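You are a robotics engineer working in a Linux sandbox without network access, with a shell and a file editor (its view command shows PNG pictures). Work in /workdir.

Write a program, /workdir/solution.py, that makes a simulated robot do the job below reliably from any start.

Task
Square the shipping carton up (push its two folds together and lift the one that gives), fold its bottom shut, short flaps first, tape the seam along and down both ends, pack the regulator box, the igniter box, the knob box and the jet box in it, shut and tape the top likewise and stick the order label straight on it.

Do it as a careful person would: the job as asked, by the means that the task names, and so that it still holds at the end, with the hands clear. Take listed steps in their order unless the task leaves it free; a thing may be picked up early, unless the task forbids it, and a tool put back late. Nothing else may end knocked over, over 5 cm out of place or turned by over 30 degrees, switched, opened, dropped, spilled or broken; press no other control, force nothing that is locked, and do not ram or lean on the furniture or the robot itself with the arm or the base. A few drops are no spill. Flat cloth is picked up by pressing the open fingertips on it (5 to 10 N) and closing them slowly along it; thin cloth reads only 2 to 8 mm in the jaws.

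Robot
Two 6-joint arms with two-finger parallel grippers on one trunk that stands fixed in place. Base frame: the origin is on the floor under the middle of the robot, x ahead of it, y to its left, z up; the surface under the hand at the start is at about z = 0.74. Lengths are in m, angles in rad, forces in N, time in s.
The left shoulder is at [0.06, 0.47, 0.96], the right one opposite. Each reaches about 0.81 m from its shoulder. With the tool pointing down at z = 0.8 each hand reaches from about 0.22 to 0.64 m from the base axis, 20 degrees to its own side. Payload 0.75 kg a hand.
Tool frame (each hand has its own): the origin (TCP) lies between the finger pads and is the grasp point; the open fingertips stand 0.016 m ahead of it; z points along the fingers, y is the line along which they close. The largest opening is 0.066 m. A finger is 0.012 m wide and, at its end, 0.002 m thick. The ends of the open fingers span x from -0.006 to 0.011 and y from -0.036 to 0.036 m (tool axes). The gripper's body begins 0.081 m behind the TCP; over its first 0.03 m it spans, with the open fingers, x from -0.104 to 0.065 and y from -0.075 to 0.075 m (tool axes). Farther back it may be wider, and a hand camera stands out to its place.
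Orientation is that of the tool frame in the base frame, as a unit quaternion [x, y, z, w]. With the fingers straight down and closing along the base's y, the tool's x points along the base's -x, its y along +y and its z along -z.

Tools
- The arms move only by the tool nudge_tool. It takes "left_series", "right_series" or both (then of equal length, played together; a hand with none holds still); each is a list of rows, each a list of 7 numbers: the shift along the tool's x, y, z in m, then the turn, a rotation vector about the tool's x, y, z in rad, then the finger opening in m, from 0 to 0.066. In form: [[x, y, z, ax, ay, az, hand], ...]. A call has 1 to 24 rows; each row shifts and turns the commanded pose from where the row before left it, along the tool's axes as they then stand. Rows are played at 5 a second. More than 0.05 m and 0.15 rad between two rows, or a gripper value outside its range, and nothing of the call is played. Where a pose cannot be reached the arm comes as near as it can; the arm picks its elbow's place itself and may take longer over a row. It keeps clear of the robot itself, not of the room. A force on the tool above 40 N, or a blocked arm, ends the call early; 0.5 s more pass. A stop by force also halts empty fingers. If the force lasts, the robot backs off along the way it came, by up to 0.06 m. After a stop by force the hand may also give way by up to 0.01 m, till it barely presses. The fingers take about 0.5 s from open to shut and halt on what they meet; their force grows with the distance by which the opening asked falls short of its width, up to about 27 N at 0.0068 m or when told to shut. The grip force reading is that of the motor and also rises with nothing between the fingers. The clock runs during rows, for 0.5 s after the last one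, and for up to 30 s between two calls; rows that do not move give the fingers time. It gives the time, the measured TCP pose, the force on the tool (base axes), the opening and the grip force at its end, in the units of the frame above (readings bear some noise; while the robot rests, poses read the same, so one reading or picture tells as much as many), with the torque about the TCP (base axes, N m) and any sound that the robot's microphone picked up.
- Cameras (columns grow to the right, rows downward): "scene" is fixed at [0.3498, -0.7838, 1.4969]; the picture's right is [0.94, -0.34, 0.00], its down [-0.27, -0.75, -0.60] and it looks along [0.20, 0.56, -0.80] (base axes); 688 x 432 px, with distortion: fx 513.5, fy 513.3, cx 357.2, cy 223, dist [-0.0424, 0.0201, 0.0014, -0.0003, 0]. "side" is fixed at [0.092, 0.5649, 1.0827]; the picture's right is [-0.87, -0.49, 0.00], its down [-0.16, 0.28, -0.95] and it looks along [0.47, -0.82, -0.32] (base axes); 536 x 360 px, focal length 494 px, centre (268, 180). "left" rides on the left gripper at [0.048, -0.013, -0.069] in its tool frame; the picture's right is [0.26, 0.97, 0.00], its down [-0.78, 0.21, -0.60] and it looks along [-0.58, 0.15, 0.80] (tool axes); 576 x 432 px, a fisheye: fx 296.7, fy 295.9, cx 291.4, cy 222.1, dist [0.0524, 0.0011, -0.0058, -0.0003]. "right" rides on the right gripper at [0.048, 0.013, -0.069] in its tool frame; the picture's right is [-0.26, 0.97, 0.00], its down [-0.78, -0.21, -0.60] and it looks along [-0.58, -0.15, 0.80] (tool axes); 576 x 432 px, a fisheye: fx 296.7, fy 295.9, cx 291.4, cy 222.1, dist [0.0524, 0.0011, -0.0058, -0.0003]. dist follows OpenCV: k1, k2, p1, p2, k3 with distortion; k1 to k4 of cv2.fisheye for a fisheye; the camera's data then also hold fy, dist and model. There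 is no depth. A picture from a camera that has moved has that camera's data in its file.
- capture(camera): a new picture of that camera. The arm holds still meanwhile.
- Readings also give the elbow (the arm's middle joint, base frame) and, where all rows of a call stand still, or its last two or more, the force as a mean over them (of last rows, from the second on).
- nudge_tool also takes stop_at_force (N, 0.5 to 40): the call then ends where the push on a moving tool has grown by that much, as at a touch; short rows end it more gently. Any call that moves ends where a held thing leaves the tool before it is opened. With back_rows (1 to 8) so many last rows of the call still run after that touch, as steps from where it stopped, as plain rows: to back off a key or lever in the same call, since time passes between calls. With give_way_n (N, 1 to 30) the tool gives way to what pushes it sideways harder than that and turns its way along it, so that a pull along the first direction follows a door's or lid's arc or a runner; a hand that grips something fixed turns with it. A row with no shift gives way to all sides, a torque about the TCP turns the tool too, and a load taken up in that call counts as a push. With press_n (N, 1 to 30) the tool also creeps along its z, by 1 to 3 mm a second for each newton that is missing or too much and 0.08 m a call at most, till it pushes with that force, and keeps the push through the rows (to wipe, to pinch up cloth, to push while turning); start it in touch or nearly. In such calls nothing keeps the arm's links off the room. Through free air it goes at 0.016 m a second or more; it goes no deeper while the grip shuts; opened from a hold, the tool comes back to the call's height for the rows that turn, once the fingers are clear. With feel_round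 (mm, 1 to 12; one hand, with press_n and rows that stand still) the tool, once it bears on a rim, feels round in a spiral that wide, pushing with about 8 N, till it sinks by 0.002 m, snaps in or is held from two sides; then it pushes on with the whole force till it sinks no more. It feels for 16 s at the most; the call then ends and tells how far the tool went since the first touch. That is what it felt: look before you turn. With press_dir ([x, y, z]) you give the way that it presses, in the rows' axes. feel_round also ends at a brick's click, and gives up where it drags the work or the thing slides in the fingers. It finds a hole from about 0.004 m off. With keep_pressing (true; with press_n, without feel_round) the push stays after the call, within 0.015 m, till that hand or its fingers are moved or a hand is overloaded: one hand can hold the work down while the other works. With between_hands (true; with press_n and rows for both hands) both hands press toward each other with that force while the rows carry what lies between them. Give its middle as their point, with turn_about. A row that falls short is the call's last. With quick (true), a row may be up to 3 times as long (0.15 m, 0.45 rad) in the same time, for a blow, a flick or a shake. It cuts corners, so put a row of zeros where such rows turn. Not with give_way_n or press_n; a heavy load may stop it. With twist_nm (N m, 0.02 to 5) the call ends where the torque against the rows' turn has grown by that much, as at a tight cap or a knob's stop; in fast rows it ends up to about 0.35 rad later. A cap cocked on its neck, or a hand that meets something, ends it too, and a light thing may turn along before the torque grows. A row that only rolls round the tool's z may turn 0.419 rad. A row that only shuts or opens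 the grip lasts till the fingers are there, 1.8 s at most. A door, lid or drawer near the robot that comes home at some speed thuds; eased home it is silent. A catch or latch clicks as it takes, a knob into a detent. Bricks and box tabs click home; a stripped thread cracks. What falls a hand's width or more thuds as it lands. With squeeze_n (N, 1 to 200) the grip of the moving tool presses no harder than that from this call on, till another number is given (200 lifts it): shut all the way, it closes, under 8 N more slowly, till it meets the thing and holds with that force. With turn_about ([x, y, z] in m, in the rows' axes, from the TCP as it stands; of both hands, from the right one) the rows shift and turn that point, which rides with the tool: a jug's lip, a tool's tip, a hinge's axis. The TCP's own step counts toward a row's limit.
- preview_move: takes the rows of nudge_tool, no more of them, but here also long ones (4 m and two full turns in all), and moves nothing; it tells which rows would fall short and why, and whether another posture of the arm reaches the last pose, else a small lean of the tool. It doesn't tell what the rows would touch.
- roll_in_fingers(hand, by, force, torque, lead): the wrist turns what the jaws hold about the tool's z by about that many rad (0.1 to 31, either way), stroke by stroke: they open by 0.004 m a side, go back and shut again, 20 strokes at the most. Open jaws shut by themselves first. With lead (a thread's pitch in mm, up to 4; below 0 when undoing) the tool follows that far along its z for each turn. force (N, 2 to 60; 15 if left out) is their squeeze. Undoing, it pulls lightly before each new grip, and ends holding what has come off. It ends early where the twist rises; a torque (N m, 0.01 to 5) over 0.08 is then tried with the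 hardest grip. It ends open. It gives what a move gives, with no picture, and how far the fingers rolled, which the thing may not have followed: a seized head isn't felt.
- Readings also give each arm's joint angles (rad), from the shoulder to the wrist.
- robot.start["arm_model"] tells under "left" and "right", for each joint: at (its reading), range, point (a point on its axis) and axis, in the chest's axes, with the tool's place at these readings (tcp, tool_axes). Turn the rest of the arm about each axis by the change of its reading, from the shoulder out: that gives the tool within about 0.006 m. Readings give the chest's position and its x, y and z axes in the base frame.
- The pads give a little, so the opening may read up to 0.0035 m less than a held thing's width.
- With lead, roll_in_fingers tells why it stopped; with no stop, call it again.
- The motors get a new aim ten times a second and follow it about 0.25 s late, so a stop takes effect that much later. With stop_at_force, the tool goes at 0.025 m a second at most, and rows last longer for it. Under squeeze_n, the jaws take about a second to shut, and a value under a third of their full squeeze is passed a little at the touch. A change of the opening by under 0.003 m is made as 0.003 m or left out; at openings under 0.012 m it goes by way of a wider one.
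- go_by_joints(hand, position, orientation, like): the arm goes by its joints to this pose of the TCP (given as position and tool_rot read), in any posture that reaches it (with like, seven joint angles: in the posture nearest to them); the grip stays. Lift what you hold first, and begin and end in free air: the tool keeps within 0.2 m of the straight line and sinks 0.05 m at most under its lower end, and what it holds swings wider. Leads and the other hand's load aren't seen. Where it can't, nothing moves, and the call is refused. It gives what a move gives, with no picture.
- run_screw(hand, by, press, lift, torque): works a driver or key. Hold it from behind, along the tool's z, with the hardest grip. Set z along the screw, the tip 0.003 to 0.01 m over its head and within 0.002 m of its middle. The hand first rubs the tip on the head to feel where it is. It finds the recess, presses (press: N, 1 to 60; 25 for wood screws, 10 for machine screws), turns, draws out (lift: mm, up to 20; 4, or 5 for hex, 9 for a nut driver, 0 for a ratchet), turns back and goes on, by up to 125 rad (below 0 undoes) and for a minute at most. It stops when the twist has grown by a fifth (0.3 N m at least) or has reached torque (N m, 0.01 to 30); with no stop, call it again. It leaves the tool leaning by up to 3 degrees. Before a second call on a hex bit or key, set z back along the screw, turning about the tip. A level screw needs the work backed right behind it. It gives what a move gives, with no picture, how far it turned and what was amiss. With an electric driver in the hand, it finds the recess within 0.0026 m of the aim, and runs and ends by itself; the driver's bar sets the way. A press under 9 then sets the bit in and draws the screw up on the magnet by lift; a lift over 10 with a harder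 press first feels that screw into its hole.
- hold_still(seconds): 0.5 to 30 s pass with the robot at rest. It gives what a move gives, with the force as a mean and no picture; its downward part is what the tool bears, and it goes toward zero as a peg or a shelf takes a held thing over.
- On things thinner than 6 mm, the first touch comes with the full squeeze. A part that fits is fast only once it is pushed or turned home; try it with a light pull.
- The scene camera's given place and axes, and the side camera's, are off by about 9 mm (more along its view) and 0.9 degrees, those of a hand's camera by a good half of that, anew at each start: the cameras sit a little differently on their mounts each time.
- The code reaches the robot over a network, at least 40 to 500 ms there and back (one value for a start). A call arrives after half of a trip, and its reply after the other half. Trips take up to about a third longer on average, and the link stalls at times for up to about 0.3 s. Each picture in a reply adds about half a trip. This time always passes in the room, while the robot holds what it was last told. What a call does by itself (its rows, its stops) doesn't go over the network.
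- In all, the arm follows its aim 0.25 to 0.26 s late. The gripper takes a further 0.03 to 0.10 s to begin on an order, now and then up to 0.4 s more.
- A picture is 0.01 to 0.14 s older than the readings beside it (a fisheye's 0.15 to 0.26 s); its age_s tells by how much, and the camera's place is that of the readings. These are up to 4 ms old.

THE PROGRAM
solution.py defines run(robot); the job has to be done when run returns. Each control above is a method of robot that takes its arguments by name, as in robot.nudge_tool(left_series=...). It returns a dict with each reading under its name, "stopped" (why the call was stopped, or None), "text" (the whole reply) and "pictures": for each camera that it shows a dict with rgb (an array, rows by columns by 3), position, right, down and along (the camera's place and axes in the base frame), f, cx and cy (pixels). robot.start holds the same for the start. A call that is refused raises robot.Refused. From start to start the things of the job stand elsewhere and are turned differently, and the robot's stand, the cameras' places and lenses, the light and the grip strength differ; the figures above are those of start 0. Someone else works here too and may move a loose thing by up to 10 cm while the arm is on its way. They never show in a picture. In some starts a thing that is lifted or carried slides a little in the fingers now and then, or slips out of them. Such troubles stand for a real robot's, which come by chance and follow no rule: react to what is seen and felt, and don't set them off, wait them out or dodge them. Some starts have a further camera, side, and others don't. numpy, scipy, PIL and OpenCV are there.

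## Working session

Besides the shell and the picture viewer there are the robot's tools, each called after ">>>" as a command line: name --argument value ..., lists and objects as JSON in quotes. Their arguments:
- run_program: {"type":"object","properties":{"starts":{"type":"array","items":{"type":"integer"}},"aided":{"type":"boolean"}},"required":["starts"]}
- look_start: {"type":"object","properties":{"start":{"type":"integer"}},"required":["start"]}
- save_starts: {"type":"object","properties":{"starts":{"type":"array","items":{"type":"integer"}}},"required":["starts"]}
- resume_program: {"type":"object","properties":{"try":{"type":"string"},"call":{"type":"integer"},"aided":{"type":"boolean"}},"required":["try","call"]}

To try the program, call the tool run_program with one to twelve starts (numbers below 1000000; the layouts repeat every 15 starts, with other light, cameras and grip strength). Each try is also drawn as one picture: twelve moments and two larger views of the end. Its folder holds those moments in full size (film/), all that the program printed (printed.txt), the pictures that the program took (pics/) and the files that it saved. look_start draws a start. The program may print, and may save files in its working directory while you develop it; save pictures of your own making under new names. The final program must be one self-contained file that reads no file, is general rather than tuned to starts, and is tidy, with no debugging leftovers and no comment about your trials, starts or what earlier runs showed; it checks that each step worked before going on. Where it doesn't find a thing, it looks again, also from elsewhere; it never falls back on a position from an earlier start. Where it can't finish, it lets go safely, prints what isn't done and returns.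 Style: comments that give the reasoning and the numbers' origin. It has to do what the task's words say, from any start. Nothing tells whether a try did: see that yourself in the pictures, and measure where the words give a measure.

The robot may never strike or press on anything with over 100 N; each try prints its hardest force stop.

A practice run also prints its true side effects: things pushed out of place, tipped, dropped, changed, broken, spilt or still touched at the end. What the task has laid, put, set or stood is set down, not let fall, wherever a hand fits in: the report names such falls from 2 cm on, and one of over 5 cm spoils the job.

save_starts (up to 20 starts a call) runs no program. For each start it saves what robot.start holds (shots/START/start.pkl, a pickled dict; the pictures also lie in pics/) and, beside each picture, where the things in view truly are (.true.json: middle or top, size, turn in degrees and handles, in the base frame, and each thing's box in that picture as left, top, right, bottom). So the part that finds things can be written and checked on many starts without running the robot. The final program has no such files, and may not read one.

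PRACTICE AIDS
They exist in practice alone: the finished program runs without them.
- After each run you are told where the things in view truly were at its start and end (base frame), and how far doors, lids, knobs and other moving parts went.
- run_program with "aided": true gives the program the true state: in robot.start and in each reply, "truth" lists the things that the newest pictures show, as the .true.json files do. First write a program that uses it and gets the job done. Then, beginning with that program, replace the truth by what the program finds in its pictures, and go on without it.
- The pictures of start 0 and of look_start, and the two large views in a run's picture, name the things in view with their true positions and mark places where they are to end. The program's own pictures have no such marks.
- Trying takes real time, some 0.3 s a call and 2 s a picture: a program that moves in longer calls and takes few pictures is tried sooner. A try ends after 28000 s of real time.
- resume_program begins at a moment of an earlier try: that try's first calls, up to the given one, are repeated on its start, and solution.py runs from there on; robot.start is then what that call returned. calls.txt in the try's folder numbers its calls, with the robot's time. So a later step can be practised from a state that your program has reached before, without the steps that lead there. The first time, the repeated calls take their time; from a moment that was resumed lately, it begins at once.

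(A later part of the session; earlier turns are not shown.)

```bash
cd /workdir && ls src dev && wc -l src/* && cat src/a_head.py
```

```text
dev:
L.py
build
cal1.pkl
cal1.py
cal2.py
cal3.py
cal4.py
cal5.py
cam0.py
cfg
crop
e1.py
e10.py
e11.py
e12.py
e13.py
e14.py
e15.py
e16.py
e17.py
e18.py
e19.py
e2.py
e20.py
e21.py
e22.py
e23.py
e24.py
e25.py
e26.py
e27.py
e28.py
e29.py
e3.py
e30.py
e31.py
e32.py
e33.py
e34.py
e3b.py
e3c.py
e4.py
e5.py
e6.py
e7.py
e8.py
e9.py
edges.json
gm1.py
gun0.py
lg
lib0.py
lib1.py
map1.py
mk
mk2.py
mock.py
mont.py
pk1.py
pk2.py
pm
s1.py
steps0.py
stow0.py
sv1.py
sv2.py
truths.pk
vis0.py
vt.py

src:
a_head.py
b_vision.py
c_models.py
d_motion.py
e_survey.py
f_erect.py
g_flaps.py
h_tape.py
i_boxes.py
j_label.py
y_run.py
  155 src/a_head.py
  299 src/b_vision.py
  112 src/c_models.py
  312 src/d_motion.py
  118 src/e_survey.py
  194 src/f_erect.py
  121 src/g_flaps.py
   94 src/h_tape.py
  170 src/i_boxes.py
   54 src/j_label.py
   35 src/y_run.py
 1664 total
"""Erect a shipping carton, tape its bottom, pack four boxes, tape its top and label it.

Lengths are in m. Angles are in degrees wherever a helper such as heading() or
turn() takes them; joint angles and rotation vectors are in rad.
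"""
from itertools import product

import cv2
import numpy as np
from scipy.spatial.transform import Rotation
import pickle, glob, time, os, sys  #D
np.set_printoptions(precision=3, suppress=True, linewidth=200)  #D
LOG = []  #D
def log(*a):  #D
    if not LOG: LOG.append(open('log.txt', 'w'))  #D
    print(*a, file=LOG[0], flush=True)  #D

X, Y, Z = np.eye(3)
TABLE = 0.74


class Trouble(Exception):
    """A step cannot be done or did not work."""


# ---------------------------------------------------------------- geometry

def unit(v):
    return np.asarray(v, float) / np.linalg.norm(v)


def cos(deg):
    return np.cos(np.radians(deg))


def sin(deg):
    return np.sin(np.radians(deg))


def heading(deg):
    return np.array([cos(deg), sin(deg), 0.0])


def bearing(v):
    return np.degrees(np.arctan2(v[1], v[0]))


def wrap(deg, period=360):
    return (deg + period / 2) % period - period / 2


def level(p, z=0.0):
    return np.array([p[0], p[1], z])


def left_of(v):
    return np.array([-v[1], v[0], 0.0])


def rot(w):
    return cv2.Rodrigues(np.asarray(w, float))[0]


def turn(axis, deg):
    return rot(axis * np.radians(deg))


def rotvec(R):
    return Rotation.from_matrix(R).as_rotvec()


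def frame(along, closing, bulge=np.zeros(3)):
    """Tool axes with the fingers pointing 'along' and shutting along 'closing'.
    With 'bulge', the hand's bulky side (the depth camera, on its -x) is turned that way."""
    z = unit(along)
    y = unit(closing - z * (closing @ z))
    if np.cross(y, z) @ bulge > 0:
        y = -y
    return np.column_stack([np.cross(y, z), y, z])


def tipped(point, R, gap=0.0, side=np.zeros(3)):
    """Tool pose that puts the fingertips (16 mm ahead of the TCP) at a point.
    With open jaws and a 'side', it is the tip of the finger on that side."""
    return point - R @ [0, np.sign(R[:, 1] @ side) * gap / 2, 0.016], R


def offset(pose, shift=0.0, back=0.0):
    """A pose shifted, and drawn back along the fingers."""
    return pose[0] + shift - pose[1][:, 2] * back, pose[1]


def between(a, b, step=0.02, twist=0.09, count=None):
    """Evenly spaced poses after pose a, up to pose b."""
    w = rotvec(a[1].T @ b[1])
    count = count or int(max(1, np.ceil(np.linalg.norm(b[0] - a[0]) / step), np.ceil(np.linalg.norm(w) / twist)))
    return [(a[0] + (b[0] - a[0]) * s, a[1] @ rot(w * s)) for s in np.arange(1, count + 1) / count]


def through(poses, step=0.02, twist=0.09):
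    return [poses[0]] + [p for a, b in zip(poses, poses[1:]) for p in between(a, b, step, twist)]


def cuboid(low, high):
    """The six faces of a box, as corners (6, 4, 3)."""
    corners = np.array([[(low, high)[i >> k & 1][k] for k in range(3)] for i in range(8)], float)
    return corners[[[0, 1, 3, 2], [4, 5, 7, 6], [0, 1, 5, 4], [2, 3, 7, 6], [0, 2, 6, 4], [1, 3, 7, 5]]]


# -------------------------------------------------------------- kinematics
# Link lengths, the upper arm's bend and the joint ranges are those of
# robot.start["arm_model"]. The third of the seven joint readings never moves
# and is left out; the left arm mirrors the right one.

UPPER, FORE, HAND, BEND = 0.3058, 0.3000, 0.1997, 0.196
SHOULDER = {"left": np.array([0.06, 0.47, 0.96]), "right": np.array([0.06, -0.47, 0.96])}
MIRROR = {"left": np.array([-1, 1, 1, -1, 1, -1.0]), "right": np.ones(6)}
RANGE = np.array([[-3.054, 3.054], [-1.815, 1.222], [0.035, 3.106], [-3.054, 3.054], [-1.833, 2.199], [-3.054, 3.054]])
FLANGE = np.column_stack([-Z, Y, X])


def links(side, q):
    """Elbow, wrist, TCP and tool axes at joint angles q."""
    q = q * MIRROR[side]
    R = rot(Z * q[0])
    elbow = SHOULDER[side] + R @ rot(Y * (q[1] + BEND))[:, 2] * UPPER
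    R = R @ rot(Y * (q[1] + q[2] - np.pi / 2))
    wrist = elbow + R[:, 0] * FORE
    R = R @ rot(X * q[3]) @ rot(Y * q[4]) @ rot(X * q[5])
    return elbow, wrist, wrist + R[:, 0] * HAND, R @ FLANGE


def forward(side, q):
    return links(side, q)[2:]


def inverse(side, pose):
    """The elbow-up postures that reach a pose: none, or one for each way the wrist can bend."""
    w = pose[0] - pose[1][:, 2] * HAND - SHOULDER[side]
    d = np.linalg.norm(w)
    if not 0.1 < d < UPPER + FORE - 0.001:
        return []
    q1 = np.arctan2(w[1], w[0])
    q2 = np.arccos(w[2] / d) - np.arccos((UPPER**2 + d * d - FORE**2) / (2 * UPPER * d)) - BEND
    q3 = np.pi + BEND - np.arccos((UPPER**2 + FORE**2 - d * d) / (2 * UPPER * FORE))
    M = (rot(Z * q1) @ rot(Y * (q2 + q3 - np.pi / 2))).T @ pose[1] @ FLANGE.T
    found = [np.array([q1, q2, q3, np.arctan2(s * M[1, 0], -s * M[2, 0]), s * np.arccos(np.clip(M[0, 0], -1, 1)),
                       np.arctan2(s * M[0, 1], s * M[0, 2])]) * MIRROR[side] for s in (1, -1)]
    return [q for q in found if np.all((q > RANGE[:, 0]) & (q < RANGE[:, 1]))]


def nearest(side, pose, q):
    return min(inverse(side, pose), key=lambda k: np.abs(k - q).sum(), default=None)
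```

```bash
cd /workdir && cat src/d_motion.py src/c_models.py
```

```text
# ------------------------------------------------------------------ motion

OPEN = 0.066
REACH = 0.595   # shoulder to wrist; the arm is straight at 0.606 and weak near it
REST = np.array([-0.1, -0.5, 1.7, 0, 1.3, 0])   # hand drawn in, high, on its own side

# The hand as balls (x, y, z, radius in the tool frame), after the robot's description:
# the fingers' rail, the depth camera on -x, the fisheye on +x, the motor and the wrist.
BODY = np.array([[0, y, -0.098, 0.02] for y in (-0.055, -0.028, 0, 0.028, 0.055)]
                + [[-0.082, 0, -0.112, 0.028], [-0.045, 0, -0.115, 0.02], [0.044, 0, -0.072, 0.024],
                   [0.04, 0, -0.105, 0.022], [0, 0, -0.135, 0.035], [0, 0, -0.17, 0.04]])
FINGER = np.array([[0, 0.001, 0.011, 0.005], [0, 0.002, 0, 0.006], [0, 0.005, -0.015, 0.008],
                   [0, 0.009, -0.035, 0.012], [0, 0.014, -0.06, 0.018]])


def hand_balls(pose, gap, load=()):
    finger = FINGER + [0, gap / 2, 0, 0]
    balls = np.vstack([BODY, finger, finger * [1, -1, 1, 1], *load])
    return np.column_stack([pose[0] + balls[:, :3] @ pose[1].T, balls[:, 3]])


def clearance(balls, faces):
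    """Least distance from any ball to any of the (rectangular) faces."""
    offset = balls[:, None, :3] - faces[:, 0]
    for edge in (faces[:, 1] - faces[:, 0], faces[:, 3] - faces[:, 0]):
        share = np.clip((offset * edge).sum(-1) / ((edge * edge).sum(-1) + 1e-12), 0, 1)
        offset = offset - share[..., None] * edge
    return (np.linalg.norm(offset, axis=-1) - balls[:, 3:]).min()


def friction_band(side, q):
    """Reading less command at which each joint comes to rest, after turning up and after turning down.

    Friction sets the band's width; the shoulder also sags, the more the farther the hand is out."""
    _, wrist, tcp, _ = links(side, q)
    out = np.linalg.norm(level((wrist + tcp) / 2 - SHOULDER[side])) - 0.39
    middle = np.array([0, 0.2 + 3.2 * out, -0.1, 0, 0.15, 0])
    half = np.array([0.17, 1.0 + 1.4 * out, 0.45, 0.2, 0.25, 0.22])
    return np.radians([middle - half, middle + half])


class Arm:
    """One arm. All poses are true ones: the joints' readings plus the offsets that survey() finds."""

    def __init__(self, side):
        self.side, self.sign = side, 1 if side == "left" else -1
        self.offset, self.mount_error, self.table_tone = np.zeros(6), np.zeros(6), None
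        self.grip, self.load = OPEN, []
        self.way = np.zeros(6, int)   # for each joint: 1 if it last turned downward

    def read(self, reply):
        self.q = np.delete(reply[self.side + "_joint angles"], 2)
        self.gap = reply[self.side + "_finger_gap"]
        self.force = np.array(reply[self.side + "_contact_force"])

    @property
    def pose(self):
        return forward(self.side, self.q + self.offset)

    @property
    def aim(self):
        """Where the hand was last meant to be. What it presses on keeps it from there."""
        return forward(self.side, self.aim_q + self.offset)

    def postures(self, poses, start=None):
        """The ways to pass through all poses without a jump, each as an array of joint readings."""
        if max(np.linalg.norm(p - R[:, 2] * HAND - SHOULDER[self.side]) for p, R in poses) > REACH + 0.008 * (start is not None):
            return []
        found = []
        for q in inverse(self.side, poses[0]) if start is None else [start + self.offset]:
            chain = [q]
            for pose in poses:
                q = nearest(self.side, pose, q)
                if q is None or np.abs(q - chain[-1]).max() > 0.9:
                    break
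                chain.append(q)
            else:
                chain = np.array(chain[1:]) - self.offset
                margin = 0.06 * (start is None)
                if np.all((chain > RANGE[:, 0] + margin) & (chain < RANGE[:, 1] - margin)):
                    found.append(chain)
        return found

    def balls(self, q):
        elbow, wrist, tcp, R = links(self.side, q + self.offset)
        forearm = [[*(wrist + (elbow - wrist) * s), 0.04] for s in np.linspace(0, 1, 6)]
        return np.vstack([hand_balls((tcp, R), self.grip, self.load), forearm])

    def rows(self, chain):
        """Rows for nudge_tool that lead along joint postures, with the friction allowed for."""
        rows = []
        for q in chain:
            moved = np.abs(q - self.aim_q) > 0.0015
            self.way = np.where(moved, q < self.aim_q, self.way)
            self.aim_q = np.where(moved, q, self.aim_q)
            p, R = forward(self.side, q - friction_band(self.side, q)[self.way, range(6)])
            shift, spin = self.sent[1].T @ (p - self.sent[0]), rotvec(self.sent[1].T @ R)
            shift *= min(1, 0.049 / (np.linalg.norm(shift) + 1e-12))
            spin *= min(1, 0.148 / (np.linalg.norm(spin) + 1e-12))
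            self.sent = self.sent[0] + self.sent[1] @ shift, self.sent[1] @ rot(spin)
            rows.append([*map(float, shift), *map(float, spin), float(self.grip)])
        return rows

    def restart(self):
        """Take the reading as the command, as the robot does after a stop."""
        self.aim_q, self.sent = self.q.copy(), forward(self.side, self.q)

    def settle(self, before):
        """After a move in free air the joints that moved lie at the edge of their friction band.
        Counting from there makes the next move take out whatever miss is left."""
        band, sent = friction_band(self.side, self.q), nearest(self.side, self.sent, self.q)
        lag = np.clip(self.q - (self.q if sent is None else sent), *band)
        lag = np.where((self.q - before) * (1 - 2 * self.way) > 0.006, band[self.way, range(6)], lag)
        self.aim_q, self.sent = self.q.copy(), forward(self.side, self.q - lag)


class Stopped(Trouble):
    """The robot ended a move early."""


class Rig:
    """Both arms, and the things that they have to keep clear of."""

    def __init__(self, robot):
        self.robot, self.things = robot, {}
        self.left, self.right = self.arms = Arm("left"), Arm("right")
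        self.truth = {}  #D
        self.call("hold_still", seconds=0.5)
        for arm in self.arms:
            arm.restart()

    def call(self, name, **arguments):
        reply = getattr(self.robot, name)(**arguments)
        self.debug(reply)  #D
        if "left_joint angles" in reply:
            for arm in self.arms:
                arm.read(reply)
        return reply

    def play(self, chains, touching=()):
        """Lead arms along joint postures, together; the other arm holds still."""
        before = {arm: arm.q.copy() for arm in chains}
        count = max(map(len, chains.values())) + 1
        for first in range(0, count, 24):
            steps = range(first, min(first + 24, count))
            series = {arm.side + "_series": arm.rows([chains[arm][min(i, len(chains[arm]) - 1)] for i in steps])
                      if arm in chains else [[0.0] * 6 + [float(arm.grip)]] * len(steps) for arm in self.arms}
            reply = self.call("nudge_tool", **series)
            if reply["stopped"] or "out of reach" in reply["text"]:
                self.report(chains, reply)  #D
                for arm in self.arms:
                    arm.restart()
                raise Stopped(reply["stopped"] or "a pose was out of reach")
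        self.report(chains, reply)  #D
        for arm in chains:
            if arm not in touching:
                arm.settle(before[arm])

    def follow(self, paths, touching=()):
        """Lead hands along poses, a row to each."""
        chains = {arm: arm.postures(path, arm.aim_q) for arm, path in paths.items()}
        if not all(chains.values()):
            log("NO CHAIN", [(a.side, a.aim_q, p[0][0], p[-1][0]) for a, p in paths.items() if not chains[a]])  #D
            raise Trouble("a hand cannot follow its path")
        self.play({arm: chain[0] for arm, chain in chains.items()}, touching)

    def go(self, goals, step=0.02, touching=(), exact=False):
        """Move hands straight to poses. With 'exact', a miss of over 2 mm is taken out afterwards."""
        count = max(len(between(arm.aim, goal, step)) for arm, goal in goals.items())
        self.follow({arm: between(arm.aim, goal, count=count) for arm, goal in goals.items()}, touching)
        if exact and any(np.linalg.norm(arm.pose[0] - goal[0]) > 0.002 for arm, goal in goals.items()):
            self.go(goals, step, touching)

    def shift(self, moves, **how):
        self.go({arm: (arm.aim[0] + move, arm.aim[1]) for arm, move in moves.items()}, **how)

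    def jaws(self, gaps):
        for arm, gap in gaps.items():
            arm.grip = gap
        reply = self.call("nudge_tool", **{arm.side + "_series": [[0.0] * 6 + [float(arm.grip)]] * 3 for arm in self.arms})
        log("jaws", [(a.side[0], round(a.gap * 1000, 1)) for a in gaps], reply["stopped"] or "")  #D
        if reply["stopped"]:
            for arm in self.arms:
                arm.restart()

    def faces(self, *skip):
        return np.concatenate([ROOM] + [t.solid() for t in self.things.values() if t not in skip])

    def room(self, arm):
        """A function that gives how far this arm, in a posture, is from the things and the other arm."""
        other = self.arms[arm is self.left]
        faces, others = self.faces(), other.balls(other.q)

        def free(q):
            balls = arm.balls(q)
            apart = np.linalg.norm(balls[:, None, :3] - others[:, :3], axis=-1) - balls[:, 3:] - others[:, 3]
            return min(clearance(balls, faces), apart.min())
        return free

    def travel(self, arm, goal):
        """Go to a posture through free air, joint by joint, arching over or round what is in the way."""
        start, free = arm.aim_q, self.room(arm)
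        s = np.linspace(0, 1, 25)
        need = np.minimum(0.03, np.minimum(free(start) + 0.2 * s, free(goal) + 0.2 * (1 - s)) - 0.004)
        best = -np.inf, None
        for arch in sorted(product((0, -0.3), np.arange(0, -0.9, -0.1), (0, 0.3, -0.3)), key=np.linalg.norm):
            def path(s, arch=arch):
                return start + np.outer(s, goal - start) + np.outer(np.sin(np.pi * s), [*arch, 0, 0, 0])
            margin = min(min(free(q) - n, q[2] - 0.4 + 1e-3, 3 - q[2]) for q, n in zip(path(s), need))
            best = max(best, (margin, path), key=lambda b: b[0])
            if margin >= 0:
                break
        log("travel", arm.side, goal.round(1), np.round(arch, 1), round(best[0], 3))  #D
        if best[0] < -0.025:
            raise Trouble(f"no free way for the {arm.side} arm")
        fine = best[1](np.linspace(0, 1, 121))
        poses = [forward(arm.side, q) for q in fine]
        cost = np.cumsum([0] + [max(np.linalg.norm(b[0] - a[0]) / 0.035, np.linalg.norm(rotvec(a[1].T @ b[1])) / 0.13,
                                    np.abs(k - q).max() / 0.15) for a, b, q, k in zip(poses, poses[1:], fine, fine[1:])])
        marks = np.linspace(0, cost[-1], int(cost[-1]) + 3)[1:]
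        self.play({arm: best[1](np.interp(marks, cost + np.arange(121) * 1e-9, np.linspace(0, 1, 121)))})
        if np.abs(arm.q - goal).max() > 0.3:
            raise Trouble(f"the {arm.side} arm ended in another posture")

    def choose(self, arm, options):
        """Of options (cost, poses, tag), take the cheapest that the arm can follow.
        Returns its tag and the posture to begin in. A wrist bent backward counts extra."""
        best = np.inf, None, None
        for cost, poses, tag in sorted(options, key=lambda option: option[0]):
            if cost >= best[0]:
                break
            for chain in arm.postures(through(poses, 0.03, 0.15)):
                total = cost + 0.02 * np.abs(chain[0] - arm.q).sum() + 0.5 * (chain[0][4] < 0) + (np.abs(chain[:, 4]).min() < 0.2)
                best = min(best, (total, tag, chain[0]), key=lambda b: b[0])
        if best[2] is None:
            raise Trouble(f"the {arm.side} hand cannot reach")
        return best[1:]

    def approach(self, arm, options, gap):
        """Choose among options, go to the first pose with the jaws at 'gap', and return the tag."""
        tag, q = self.choose(arm, options)
        arm.grip = gap
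        self.travel(arm, q)
        return tag

    def rest(self, *arms):
        for arm in arms:
            self.travel(arm, REST)

    def look(self, arm):
        """A picture from where the hand is, once the soft joints have come to rest."""
        self.call("hold_still", seconds=0.5)
        picture = self.call("capture", camera=arm.side)["pictures"][arm.side]
        self.keep(arm, picture)  #D
        return Shot(arm, picture)

    def view(self, arm, eye, target, roll=0):
        """A picture of a target from about 'eye', with the hand rolled about so far from its easy posture."""
        arm.grip = OPEN
        free, options = self.room(arm), []
        # The fingers fill the picture's lower half, so the target is put 13 degrees above the middle.
        own = frame([-0.39, 0.1 * arm.sign, 0.914], Y)
        for back, extra in product((0, 0.04, 0.08, 0.12), (0, 25, -25, 50, -50)):
            place = eye + unit(SHOULDER[arm.side] + Z * 0.2 - eye) * back
            gaze = unit(target - place)
            R = turn(gaze, roll + extra) @ frame(gaze, left_of(place - SHOULDER[arm.side])) @ own.T
            pose = place - R @ [0.048, -0.013 * arm.sign, -0.069], R
            options += [(back + abs(extra) / 500, q[0]) for q in arm.postures([pose]) if q[0][4] > 0.2]
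        for _, q in sorted(options, key=lambda option: option[0]):
            if free(q) > 0.025:
                self.travel(arm, q)
                return self.look(arm)
        raise Trouble(f"the {arm.side} camera finds no place to look from")

    def debug(self, r):  #D
        self.clock = r.get("clock", getattr(self, "clock", 0))  #D
        self.now = {t["name"].replace("shipping carton ", "").replace("shipping ", ""): t for t in r.get("truth", [])} or getattr(self, "now", {})  #D
        self.truth.update(self.now)  #D
        for l in r["text"].split("\n"):  #D
            if l.startswith("heard"): log("   ", l[:100])  #D
    def report(self, chains, r):  #D
        for a in chains:  #D
            log(round(self.clock), a.side[0], a.pose[0], "miss", ((a.pose[0] - a.aim[0]) * 1000).round(), np.degrees(rotvec(a.pose[1] @ a.aim[1].T)).round(), "F", a.force.round(), "g", round(a.gap * 1000, 1), (r["stopped"] or "")[:90], "SHORT" * ("out of reach" in r["text"]))  #D
    def state(self, tag=""):  #D
        t = self.now; c = t.get("carton")  #D
        s = " ".join(f"{''.join(w[0] for w in k.split())}={v['now']:.0f}" for k, v in sorted(t.items()) if "now" in v and abs(v["now"]) > 1.5 and k != "back wall")  #D
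        if c: log("   >>", tag, c["centre"], c["yaw"], c["tilt"], s, *[(t[k]["centre"], t[k]["yaw"], t[k]["tilt"]) for k in t if k == tag])  #D
    def save(self, name):  #D
        things = {k: (t.pose, t.z, getattr(t, "upright", None)) for k, t in self.things.items()}  #D
        rest = {k: v for k, v in self.__dict__.items() if k not in ("robot", "things", "left", "right", "arms")}  #D
        pickle.dump((things, rest, [a.__dict__ for a in self.arms]), open(f"state_{name}.pkl", "wb")); log("SAVED", name, "clock", self.clock)  #D
    def resume(self):  #D
        if not RESUME: return 0  #D
        found = [pickle.load(open(f, "rb")) for run in RESUME[0].split() for f in glob.glob(f"/workdir/runs/{run}*/state_{RESUME[1]}.pkl")]  #D
        things, rest, arms = min(found, key=lambda d: abs(d[1]["clock"] - self.clock) + 10 * np.abs(d[2][0]["q"] - self.left.q).sum() + 10 * np.abs(d[2][1]["q"] - self.right.q).sum())  #D
        if abs(rest["clock"] - self.clock) > 4: raise SystemExit(f"wrong call: clock {self.clock} for {rest['clock']}")  #D
        self.__dict__.update(rest)  #D
        for a, d in zip(self.arms, arms): a.__dict__.update(d)  #D
        self.things = rebuild(things)  #D
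        return RESUME[2] if len(RESUME) > 2 else RESUME[1] + 1  #D
    def keep(self, arm, picture):  #D
        self.count = getattr(self, "count", 0) + 1  #D
        log("shot", self.count, arm.side, arm.q.round(2))  #D
        pickle.dump(dict(side=arm.side, q=arm.q.copy(), pic=picture, truth=self.now, offset=arm.offset, mount=arm.mount_error, tone=arm.table_tone, things={k: (t.pose, t.z, getattr(t, 'upright', None)) for k, t in self.things.items()}), open(f"shot_{self.count:03d}.pkl", "wb"))  #D
def rebuild(things):  #D
    out, fresh = {}, {e[0].name: e[0] for e in wanted()}  #D
    for k, (pose, z, upright) in things.items():  #D
        t = fresh[k] if len(pose) == 3 else Thing("carton", "card", lying, pose, detail=20) if len(pose) == 4 else Carton(upright, pose, 0)  #D
        t.pose, t.z, out[k] = np.array(pose), z, t  #D
    return out  #D


# ------------------------------------------------------- the things' shapes
# Half sizes of the carton: 0.24 x 0.17 inside, of 3.5 mm card. The long flaps hinge
# one thickness further out than the short ones, so that they close over them.

HALF_LONG, HALF_SHORT, CARD, FLAP = 0.12, 0.085, 0.0035, 0.085
HINGE_LONG, HINGE_SHORT = 0.0505, 0.047   # from the middle of the walls


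def sleeve(angle, lower, upper):
    """Faces of the carton's tube, whose short walls stand at 'angle' to the long ones.

    x runs along the long walls and z along the tube; the origin is its middle. 'lower' and 'upper'
    give how far the flaps at each end are folded inward, for the walls at -y, +x, +y and -x."""
    w = heading(angle) * HALF_SHORT
    corners = [X * HALF_LONG * i + w * j for i, j in ((-1, -1), (1, -1), (1, 1), (-1, 1))]
    faces = []
    for k in range(4):
        a, b = corners[k], corners[(k + 1) % 4]
        along, hinge = unit(b - a), (HINGE_LONG, HINGE_SHORT)[k % 2]
        out = -left_of(along)
        for skin in (0, CARD):
            faces.append([p + out * skin + Z * hinge * s for p, s in ((a, -1), (b, -1), (b, 1), (a, 1))])
            for s, fold in ((-1, lower[k]), (1, upper[k])):
                root = out * skin * cos(fold) + Z * s * (hinge + skin * sin(fold))
                tip = root + (Z * s * cos(fold) - out * sin(fold)) * FLAP
                c, d = a + along * 0.002, b - along * 0.002
                faces.append([c + root, d + root, d + tip, c + tip])
    return np.array(faces)


def lying(angle):
    """The tube on a long wall; the origin lies under the middle of that wall."""
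    faces = sleeve(angle, [0] * 4, [0] * 4) + heading(angle) * HALF_SHORT + Y * CARD
    return faces[..., [0, 2, 1]]


def flat_carton(pose=(0, 0, -90)):
    """The carton as it comes: the folded tube gapes by 2 degrees. Its heading points to the right."""
    faces = lying(2)
    return Thing("carton", "card", lambda: faces, pose, detail=24)


class Carton(Thing):
    """The squared carton: upright on its shut bottom, or bottom up on the edges of its top flaps.
    After place and heading, its pose holds the walls' angle and the folds of the four upper flaps.

    t runs along the seam toward the robot's left, v across it, away from the robot."""

    def __init__(self, upright, place, course, angle=90, flaps=(0, 0, 0, 0)):
        self.upright = upright
        super().__init__("carton", "card", self.sides, [*place[:2], course, angle, *flaps],
                         TABLE + HINGE_LONG + (0.002 if upright else FLAP), detail=20)

    def sides(self, angle, *upper):
        return sleeve(angle, [90 * self.upright] * 4, upper)

    @property
    def t(self):
        return heading(self.pose[2])

    @property
    def v(self):
        return -left_of(self.t)

    def at(self, along=0.0, across=0.0, up=0.0):
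        """A point measured from the middle of the shut upper face."""
        return (self.centre + self.t * along - heading(self.pose[2] + self.pose[3]) * across
                + Z * (HINGE_LONG + 0.0025 + up))


BOXES = {"regulator box": ("blue", (0.090, 0.055, 0.038)), "igniter box": ("red", (0.085, 0.045, 0.030)),
         "knob box": ("green", (0.052, 0.052, 0.038)), "jet box": ("yellow", (0.050, 0.040, 0.026))}


class Box(Thing):
    """One of the boxes to pack. Its heading is that of its longer side."""

    def __init__(self, name):
        colour, self.size = BOXES[name]
        self.symmetry = 90 if self.size[0] == self.size[1] else 180
        super().__init__(name, colour, self.sides, [0, 0, 0])

    def sides(self):
        return cuboid(np.multiply(self.size, (-0.5, -0.5, 0)), np.multiply(self.size, (0.5, 0.5, 1)))


LABEL_HALF, LABEL_Z = np.array([0.057, 0.038]), 0.815


def label_shape():
    return np.array([[[i * LABEL_HALF[0], j * LABEL_HALF[1], 0] for i, j in ((-1, -1), (1, -1), (1, 1), (-1, 1))]])


# The label lies on a black feeder and sticks out of its front by 24 mm.
FEEDER = cuboid((-0.033, -0.06, TABLE - LABEL_Z), (0.085, 0.06, 0))

# The tape gun lying on its side; x runs from the handle to the head. Only the red parts,
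# the handle and the face of the roll's hub, are fitted.
GUN_HALF, HUB = 0.029, np.array([0.035, 0.011, 0.025])
ROLLER = np.array([0.1415, -0.0505, 0])   # the pressing roller, 12 mm in radius
GUN_RED = np.concatenate([cuboid((-0.152, -0.026, -0.015), (-0.028, -0.006, 0.014)),
                          [[HUB] + [HUB + heading(a + 22.5 * k) * 0.038 for k in range(3)] for a in range(0, 360, 45)]])
GUN_BULK = np.concatenate([cuboid((-0.019, -0.043, -GUN_HALF), (0.089, 0.065, GUN_HALF)),
                           cuboid((0.08, -0.063, -GUN_HALF), (0.154, -0.01, GUN_HALF))])

# What is always there: the table, the robot's base plate, and the instruction board
# (an A3 sheet that leans back by 30 degrees), taken as near as the carton leaves room for.
ROOM = np.array([[[0.2, -1, TABLE], [1, -1, TABLE], [1, 1, TABLE], [0.2, 1, TABLE]],
                 [[-0.3, -0.7, 0.83], [0.15, -0.7, 0.83], [0.15, 0.7, 0.83], [-0.3, 0.7, 0.83]],
                 [[0.64, -0.5, TABLE], [0.64, 0.0, TABLE], [0.79, 0.0, 1.0], [0.79, -0.5, 1.0]]])
```

```bash
cd /workdir && cat src/f_erect.py src/y_run.py
```

```text
# ------------------------------------------------------ erecting the carton
# The joints give by about 1 mm for each newton, so a hand presses by aiming beyond what it touches.

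PIVOT = np.array([0.405, -0.12, 0])   # where the carton is stood up and turned: clear of the feeder
COURSE = 140                          # the seam's heading at which both arms reach all round


def stop_pose(place, lean, tilt, gap):
    """The left hand as a stop behind the left fold. Its lower fingertip stands on the table,
    the upper one keeps the fold from riding up. 'lean' brings the wrist toward the robot."""
    u = heading(place[2])
    R = frame((left_of(u) * sin(lean) - Z * cos(lean)) * cos(tilt) + u * sin(tilt), -u)
    return tipped(level(place, TABLE - 0.003) - u * (HALF_LONG + 0.004) - left_of(u) * 0.02, R, gap + 0.002, -u)


def lifter_pose(place, angle, squeeze):
    """The right fingertips against the right fold, which swings up about the end of the lower wall."""
    u = heading(place[2])
    fold = level(place, TABLE - 0.004) + u * HALF_LONG + (u * cos(angle) + Z * sin(angle)) * 2 * HALF_SHORT
    return tipped(fold - u * squeeze - left_of(u) * 0.02, frame(-Z * cos(5) - u * sin(5), -u))


def raising_ways(place, angle):
    """Ways to take the lying tube by its upper near flap and swing it onto its far end, as options for choose()."""
    u = heading(place[2])
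    v, w, origin = left_of(u), u * cos(angle) + Z * sin(angle), level(place, TABLE + 0.002)
    middle, grip = origin + w * 0.084, origin + w * 0.168 - v * 0.118
    corners = np.array([origin + v * 0.136, origin - v * 0.136, origin + v * 0.136 + w * 0.168]) - middle
    for pitch, yaw in product((22, 32, 42), (25, 35, 15, 45)):
        R, poses = frame(v * cos(yaw) - u * sin(yaw), Z, u), []
        for tip in range(0, 91, 10):
            M = turn(-u, tip)
            centre = level(middle + (PIVOT - middle) * tip / 90, TABLE - (corners @ M[2]).min() + 0.03 * sin(2 * tip))
            poses.append((centre + M @ (grip - middle) + Z * 0.002 * cos(2 * tip), turn(-u, max(pitch, tip)) @ R))
        poses = [offset(poses[0], Z * 0.08, 0.05), offset(poses[0], back=0.05)] + poses
        # With its wrist much nearer to the shoulder, the arm would meet itself.
        if np.linalg.norm(offset(poses[1], back=HAND)[0] - SHOULDER["right"]) > 0.125:
            yield pitch / 50 + abs(yaw - 25) / 100, poses, poses


def squaring_plan(rig):
    """The nearest place where both hands can get at the folds, and the left hand's lean there."""
    carton = rig.things["carton"]
    others = np.concatenate([ROOM[1:], rig.things["label"].solid(), rig.things["tape gun"].solid()])
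    steps = np.arange(-0.16, 0.161, 0.01)
    for shift in sorted(product(steps, steps), key=np.linalg.norm):
        place = carton.pose + [*shift, 0]
        rim = flat_carton(place).rim()[..., ::4, :].reshape(-1, 3)
        lift = [lifter_pose(place, 2, -0.015)] + [lifter_pose(place, a, 0) for a in (30, 60, 90, 118)]
        for lean in (0, 12, 24):
            stop = [stop_pose(place, lean, 30, OPEN), stop_pose(place, lean, 52, 0)]
            if (place[0] > rig.front + 0.07 and rig.left.postures([offset(stop[0], Z * 0.1)] + stop)
                    and clearance(np.vstack([hand_balls(stop[0], OPEN), hand_balls(stop[1], 0), hand_balls(lift[0], 0),
                                             np.pad(rim, ((0, 0), (0, 1)))]), others) > 0.012
                    and rig.right.postures(lift) and any(rig.right.postures(way) for _, way, _ in raising_ways(place, 45))):
                return place, lean
    raise Trouble("there is no room to square the carton")


def drag(rig, point, shift):
    """Slide the carton along the table under the right hand's open fingertips, pressed on it at a point."""
    arm, options = rig.right, []
    for lean, course in product((0, 15, 30), range(0, 360, 45)):
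        R = frame(heading(course) * sin(lean) - Z * cos(lean), heading(course + 90))
        start, end = tipped(point - Z * 0.012, R), tipped(point + shift - Z * 0.012, R)
        poses = [offset(start, Z * 0.06), start, end, offset(end, Z * 0.06)]
        options.append((lean / 30, poses, poses))
    poses = rig.approach(arm, options, OPEN)
    for pose in poses[1:]:
        rig.go({arm: pose}, 0.008, touching=[arm])


def square_up(rig):
    """Push the folds together and lift the right one, which gives, well past the square: card springs back."""
    left, right = rig.arms
    carton = rig.things["carton"]
    for _ in range(4):
        sight(rig, right, carton)
        place, lean = squaring_plan(rig)
        log("squaring at", place, lean, "from", carton.pose)  #D
        if np.linalg.norm(place - carton.pose) < 0.015:
            break
        drag(rig, carton.faces().mean((0, 1)), level(place - carton.pose))
    else:
        raise Trouble("the carton cannot be slid within reach")
    place, u = carton.pose, carton.axes[:, 0]
    starts = {left: offset(stop_pose(place, lean, 30, OPEN), -u * 0.016), right: lifter_pose(place, 2, -0.015)}
    for arm, gap in ((left, OPEN), (right, 0)):
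        rig.approach(arm, [(0, [offset(starts[arm], Z * 0.1), starts[arm]], None)], gap)
    rig.go({arm: offset(pose, Z * 0.014) for arm, pose in starts.items()}, exact=True)
    rig.go(starts, 0.004, touching=rig.arms)
    rig.go({left: stop_pose(place, lean, 30, OPEN), right: lifter_pose(place, 2, 0)}, 0.004, touching=rig.arms)
    rig.go({right: lifter_pose(place, 2, 0.026)}, 0.004, touching=[right])
    # The arc starts from where the fold has really come to. The fingers lift it by friction,
    # with 22 N at first; once it has begun to give, a light push does.
    slack = u * ((right.pose[0] - lifter_pose(place, 2, 0)[0]) @ u)
    log("slack", slack @ u)  #D

    def swing(angles, squeeze):
        rig.follow({right: [offset(lifter_pose(place, a, squeeze(a)), slack) for a in angles]}, [right])
        rig.state(angles[-1])  #D

    swing(range(3, 25), lambda a: np.interp(a, (8, 24), (0.028, 0.012)))
    for gap, tilt in zip(np.linspace(0.055, 0, 6), np.linspace(33, 52, 6)):   # The stop makes way for the rising wall.
        left.grip = gap
        rig.go({left: stop_pose(place, lean, tilt, gap)}, 0.003, touching=[left])
    swing(range(26, 119, 2), lambda a: 0.008)
    swing(range(116, 40, -3), lambda a: -0.004)
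    rig.shift({right: u * 0.04 + Z * 0.08, left: Z * 0.1 - u * 0.08})
    rig.things["carton"] = Thing("carton", "card", lying, [*place, 48], detail=20)


def stand_up(rig):
    """Stand the tube on its far end. Its bottom flaps, which lay toward the robot, then point up."""
    arm, carton = rig.right, rig.things["carton"]
    examine(rig, carton, (48, 38, 58, 28, 68))
    poses = rig.approach(arm, raising_ways(carton.pose, carton.pose[3]), 0.05)
    rig.go({arm: poses[1]}, exact=True)
    rig.go({arm: poses[2]}, 0.01, exact=True)
    rig.jaws({arm: 0.015})
    arm.grip = 0
    rig.follow({arm: through(poses[2:], 0.012, 0.05)}, [arm])
    rig.state()  #D
    rig.jaws({arm: 0.03})
    rig.go({arm: offset(arm.aim, back=0.07)})
    rig.things["carton"] = Carton(False, PIVOT, carton.pose[2] + 180, 80)
    examine(rig, rig.things["carton"], (80, 70, 90, 60))


def station(rig):
    """Where the carton is worked on: as far to the left as the feeder allows, for the sake of the
    left arm's reach, and with the seam's near end over the table, since the tape gun presses there."""
    x = max(0.39, rig.front + 0.105)
    for y in np.arange(-0.035 + (x - 0.39) / 2, -0.1, -0.004):
        rim = Carton(False, (x, y), COURSE).rim().reshape(-1, 3)
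        if clearance(np.pad(rim, ((0, 0), (0, 1))), rig.things["label"].solid()) > 0.012:
            break
    return np.array([x, y, 0])


def carry(rig):
    """Take the carton by its near long flap, turn it and set it down at the station."""
    arm, carton, goal, options = rig.right, rig.things["carton"], station(rig), []
    for lean, side in product((0, 15, 30, 45), (1, -1)):
        grip = carton.at(0, -0.087, 0.059), frame(carton.t * sin(lean) - Z * cos(lean), carton.v * side)
        poses = [offset(grip, Z * 0.02, 0.06), grip]
        for centre, course, up in ((carton.pose, carton.pose[2], 0.015), (PIVOT, COURSE, 0.015),
                                   (goal, COURSE, 0.015), (goal, COURSE, -0.002)):
            M = turn(Z, course - carton.pose[2])
            poses.append((level(centre, up) + M @ (grip[0] - level(carton.pose)), M @ grip[1]))
        options.append((lean / 100, poses, poses))
    poses = rig.approach(arm, options, 0.05)
    rig.go({arm: poses[1]}, 0.01, exact=True)
    rig.jaws({arm: 0})
    rig.follow({arm: through(poses[1:-1], 0.01, 0.06)})
    rig.go({arm: poses[-1]}, 0.005, touching=[arm])
    rig.jaws({arm: 0.04})
    rig.go({arm: offset(arm.aim, Z * 0.02, 0.06)})
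    carton.pose[:3] = *goal[:2], COURSE
    examine(rig, carton, (carton.pose[3], 80, 70))


def turn_over(rig):
    """Clamp two opposite upright edges in the open jaws and roll the carton over about that diagonal."""
    carton = rig.things["carton"]
    corner, inward = carton.t * 0.124 + carton.v * 0.089, -unit(carton.t + carton.v)
    start, middle, end = level(carton.pose, 0.85), np.array([0.41, -0.06, 0.965]), level(PIVOT, 0.83)
    # Middle of the grip, roll, the hands' pitch and how far they stand off; they press 11 mm beyond the edges.
    keys = [(start + Z * 0.1, 0, 25, 0.06), (start, 0, 25, 0.03), (start, 0, 25, -0.011), (start + Z * 0.02, 0, 25, -0.011),
            (middle, 0, 0, -0.011), (middle, 90, 0, -0.011), (middle, 180, 0, -0.011), (end + Z * 0.04, 180, -25, -0.011),
            (end, 180, -25, -0.011), (end, 180, -25, 0.03), (end + Z * 0.09, 180, -25, 0.07)]
    counts = 5, 8, 5, 10, 15, 15, 12, 8, 4, 4

    def pose(arm, way, centre, roll, pitch, off):
        M, n = turn(unit(corner), roll * way), inward * arm.sign
        R = M @ frame(n * cos(pitch) - Z * sin(pitch), left_of(n), -Z)
        # A square edge sinks half the opening deep between the fingers.
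        return offset(tipped(centre + M @ (corner * arm.sign - n * off), R), back=-OPEN / 2 / cos(pitch))

    for way in (-1, 1):
        legs = {arm: [[pose(arm, way, *[x + (y - x) * s for x, y in zip(a, b)]) for s in np.linspace(0, 1, count + 1)]
                      for a, b, count in zip(keys, keys[1:], counts)] for arm in rig.arms}
        if all(arm.postures(sum(legs[arm], [])) for arm in rig.arms):
            break
    for arm in rig.arms:
        rig.approach(arm, [(0, sum(legs[arm], []), None)], OPEN)
    rig.go({arm: legs[arm][0][-1] for arm in rig.arms}, exact=True)
    for i in range(1, len(counts)):
        rig.follow({arm: legs[arm][i][1:] for arm in rig.arms}, rig.arms if i < 9 else ())
        rig.state(i)  #D
    rig.things["carton"] = Carton(True, end, bearing(turn(unit(corner), 180) @ carton.t))
    examine(rig, rig.things["carton"])


# ------------------------------------------------------------------ the job

def shut_bottom(rig):
    fold_short_flaps(rig, 120)
    crease_short_flaps(rig)
    examine(rig, rig.things["carton"])


def open_top(rig):
    splay_long_flaps(rig)
    examine(rig, rig.things["carton"])


def shut_top(rig):
    fold_short_flaps(rig, 100)


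STEPS = [survey, make_room, square_up, stand_up, carry, shut_bottom, fold_long_flaps, tape_seam, turn_over, carry,
         open_top, pack, shut_top, fold_long_flaps, tape_seam, stick_label]


def run(robot):
    rig = Rig(robot)
    first = rig.resume()  #D
    for i, step in enumerate(STEPS):
        if not first <= i <= LAST: continue  #D
        log("STEP", i, step.__name__)  #D
        try:
            step(rig)
        except Trouble as trouble:
            print(f"Not done from '{step.__name__}' on: {trouble}")
            log("TROUBLE", trouble)  #D
            return
        rig.save(i)  #D
RESUME, LAST = None, 99  #D
```

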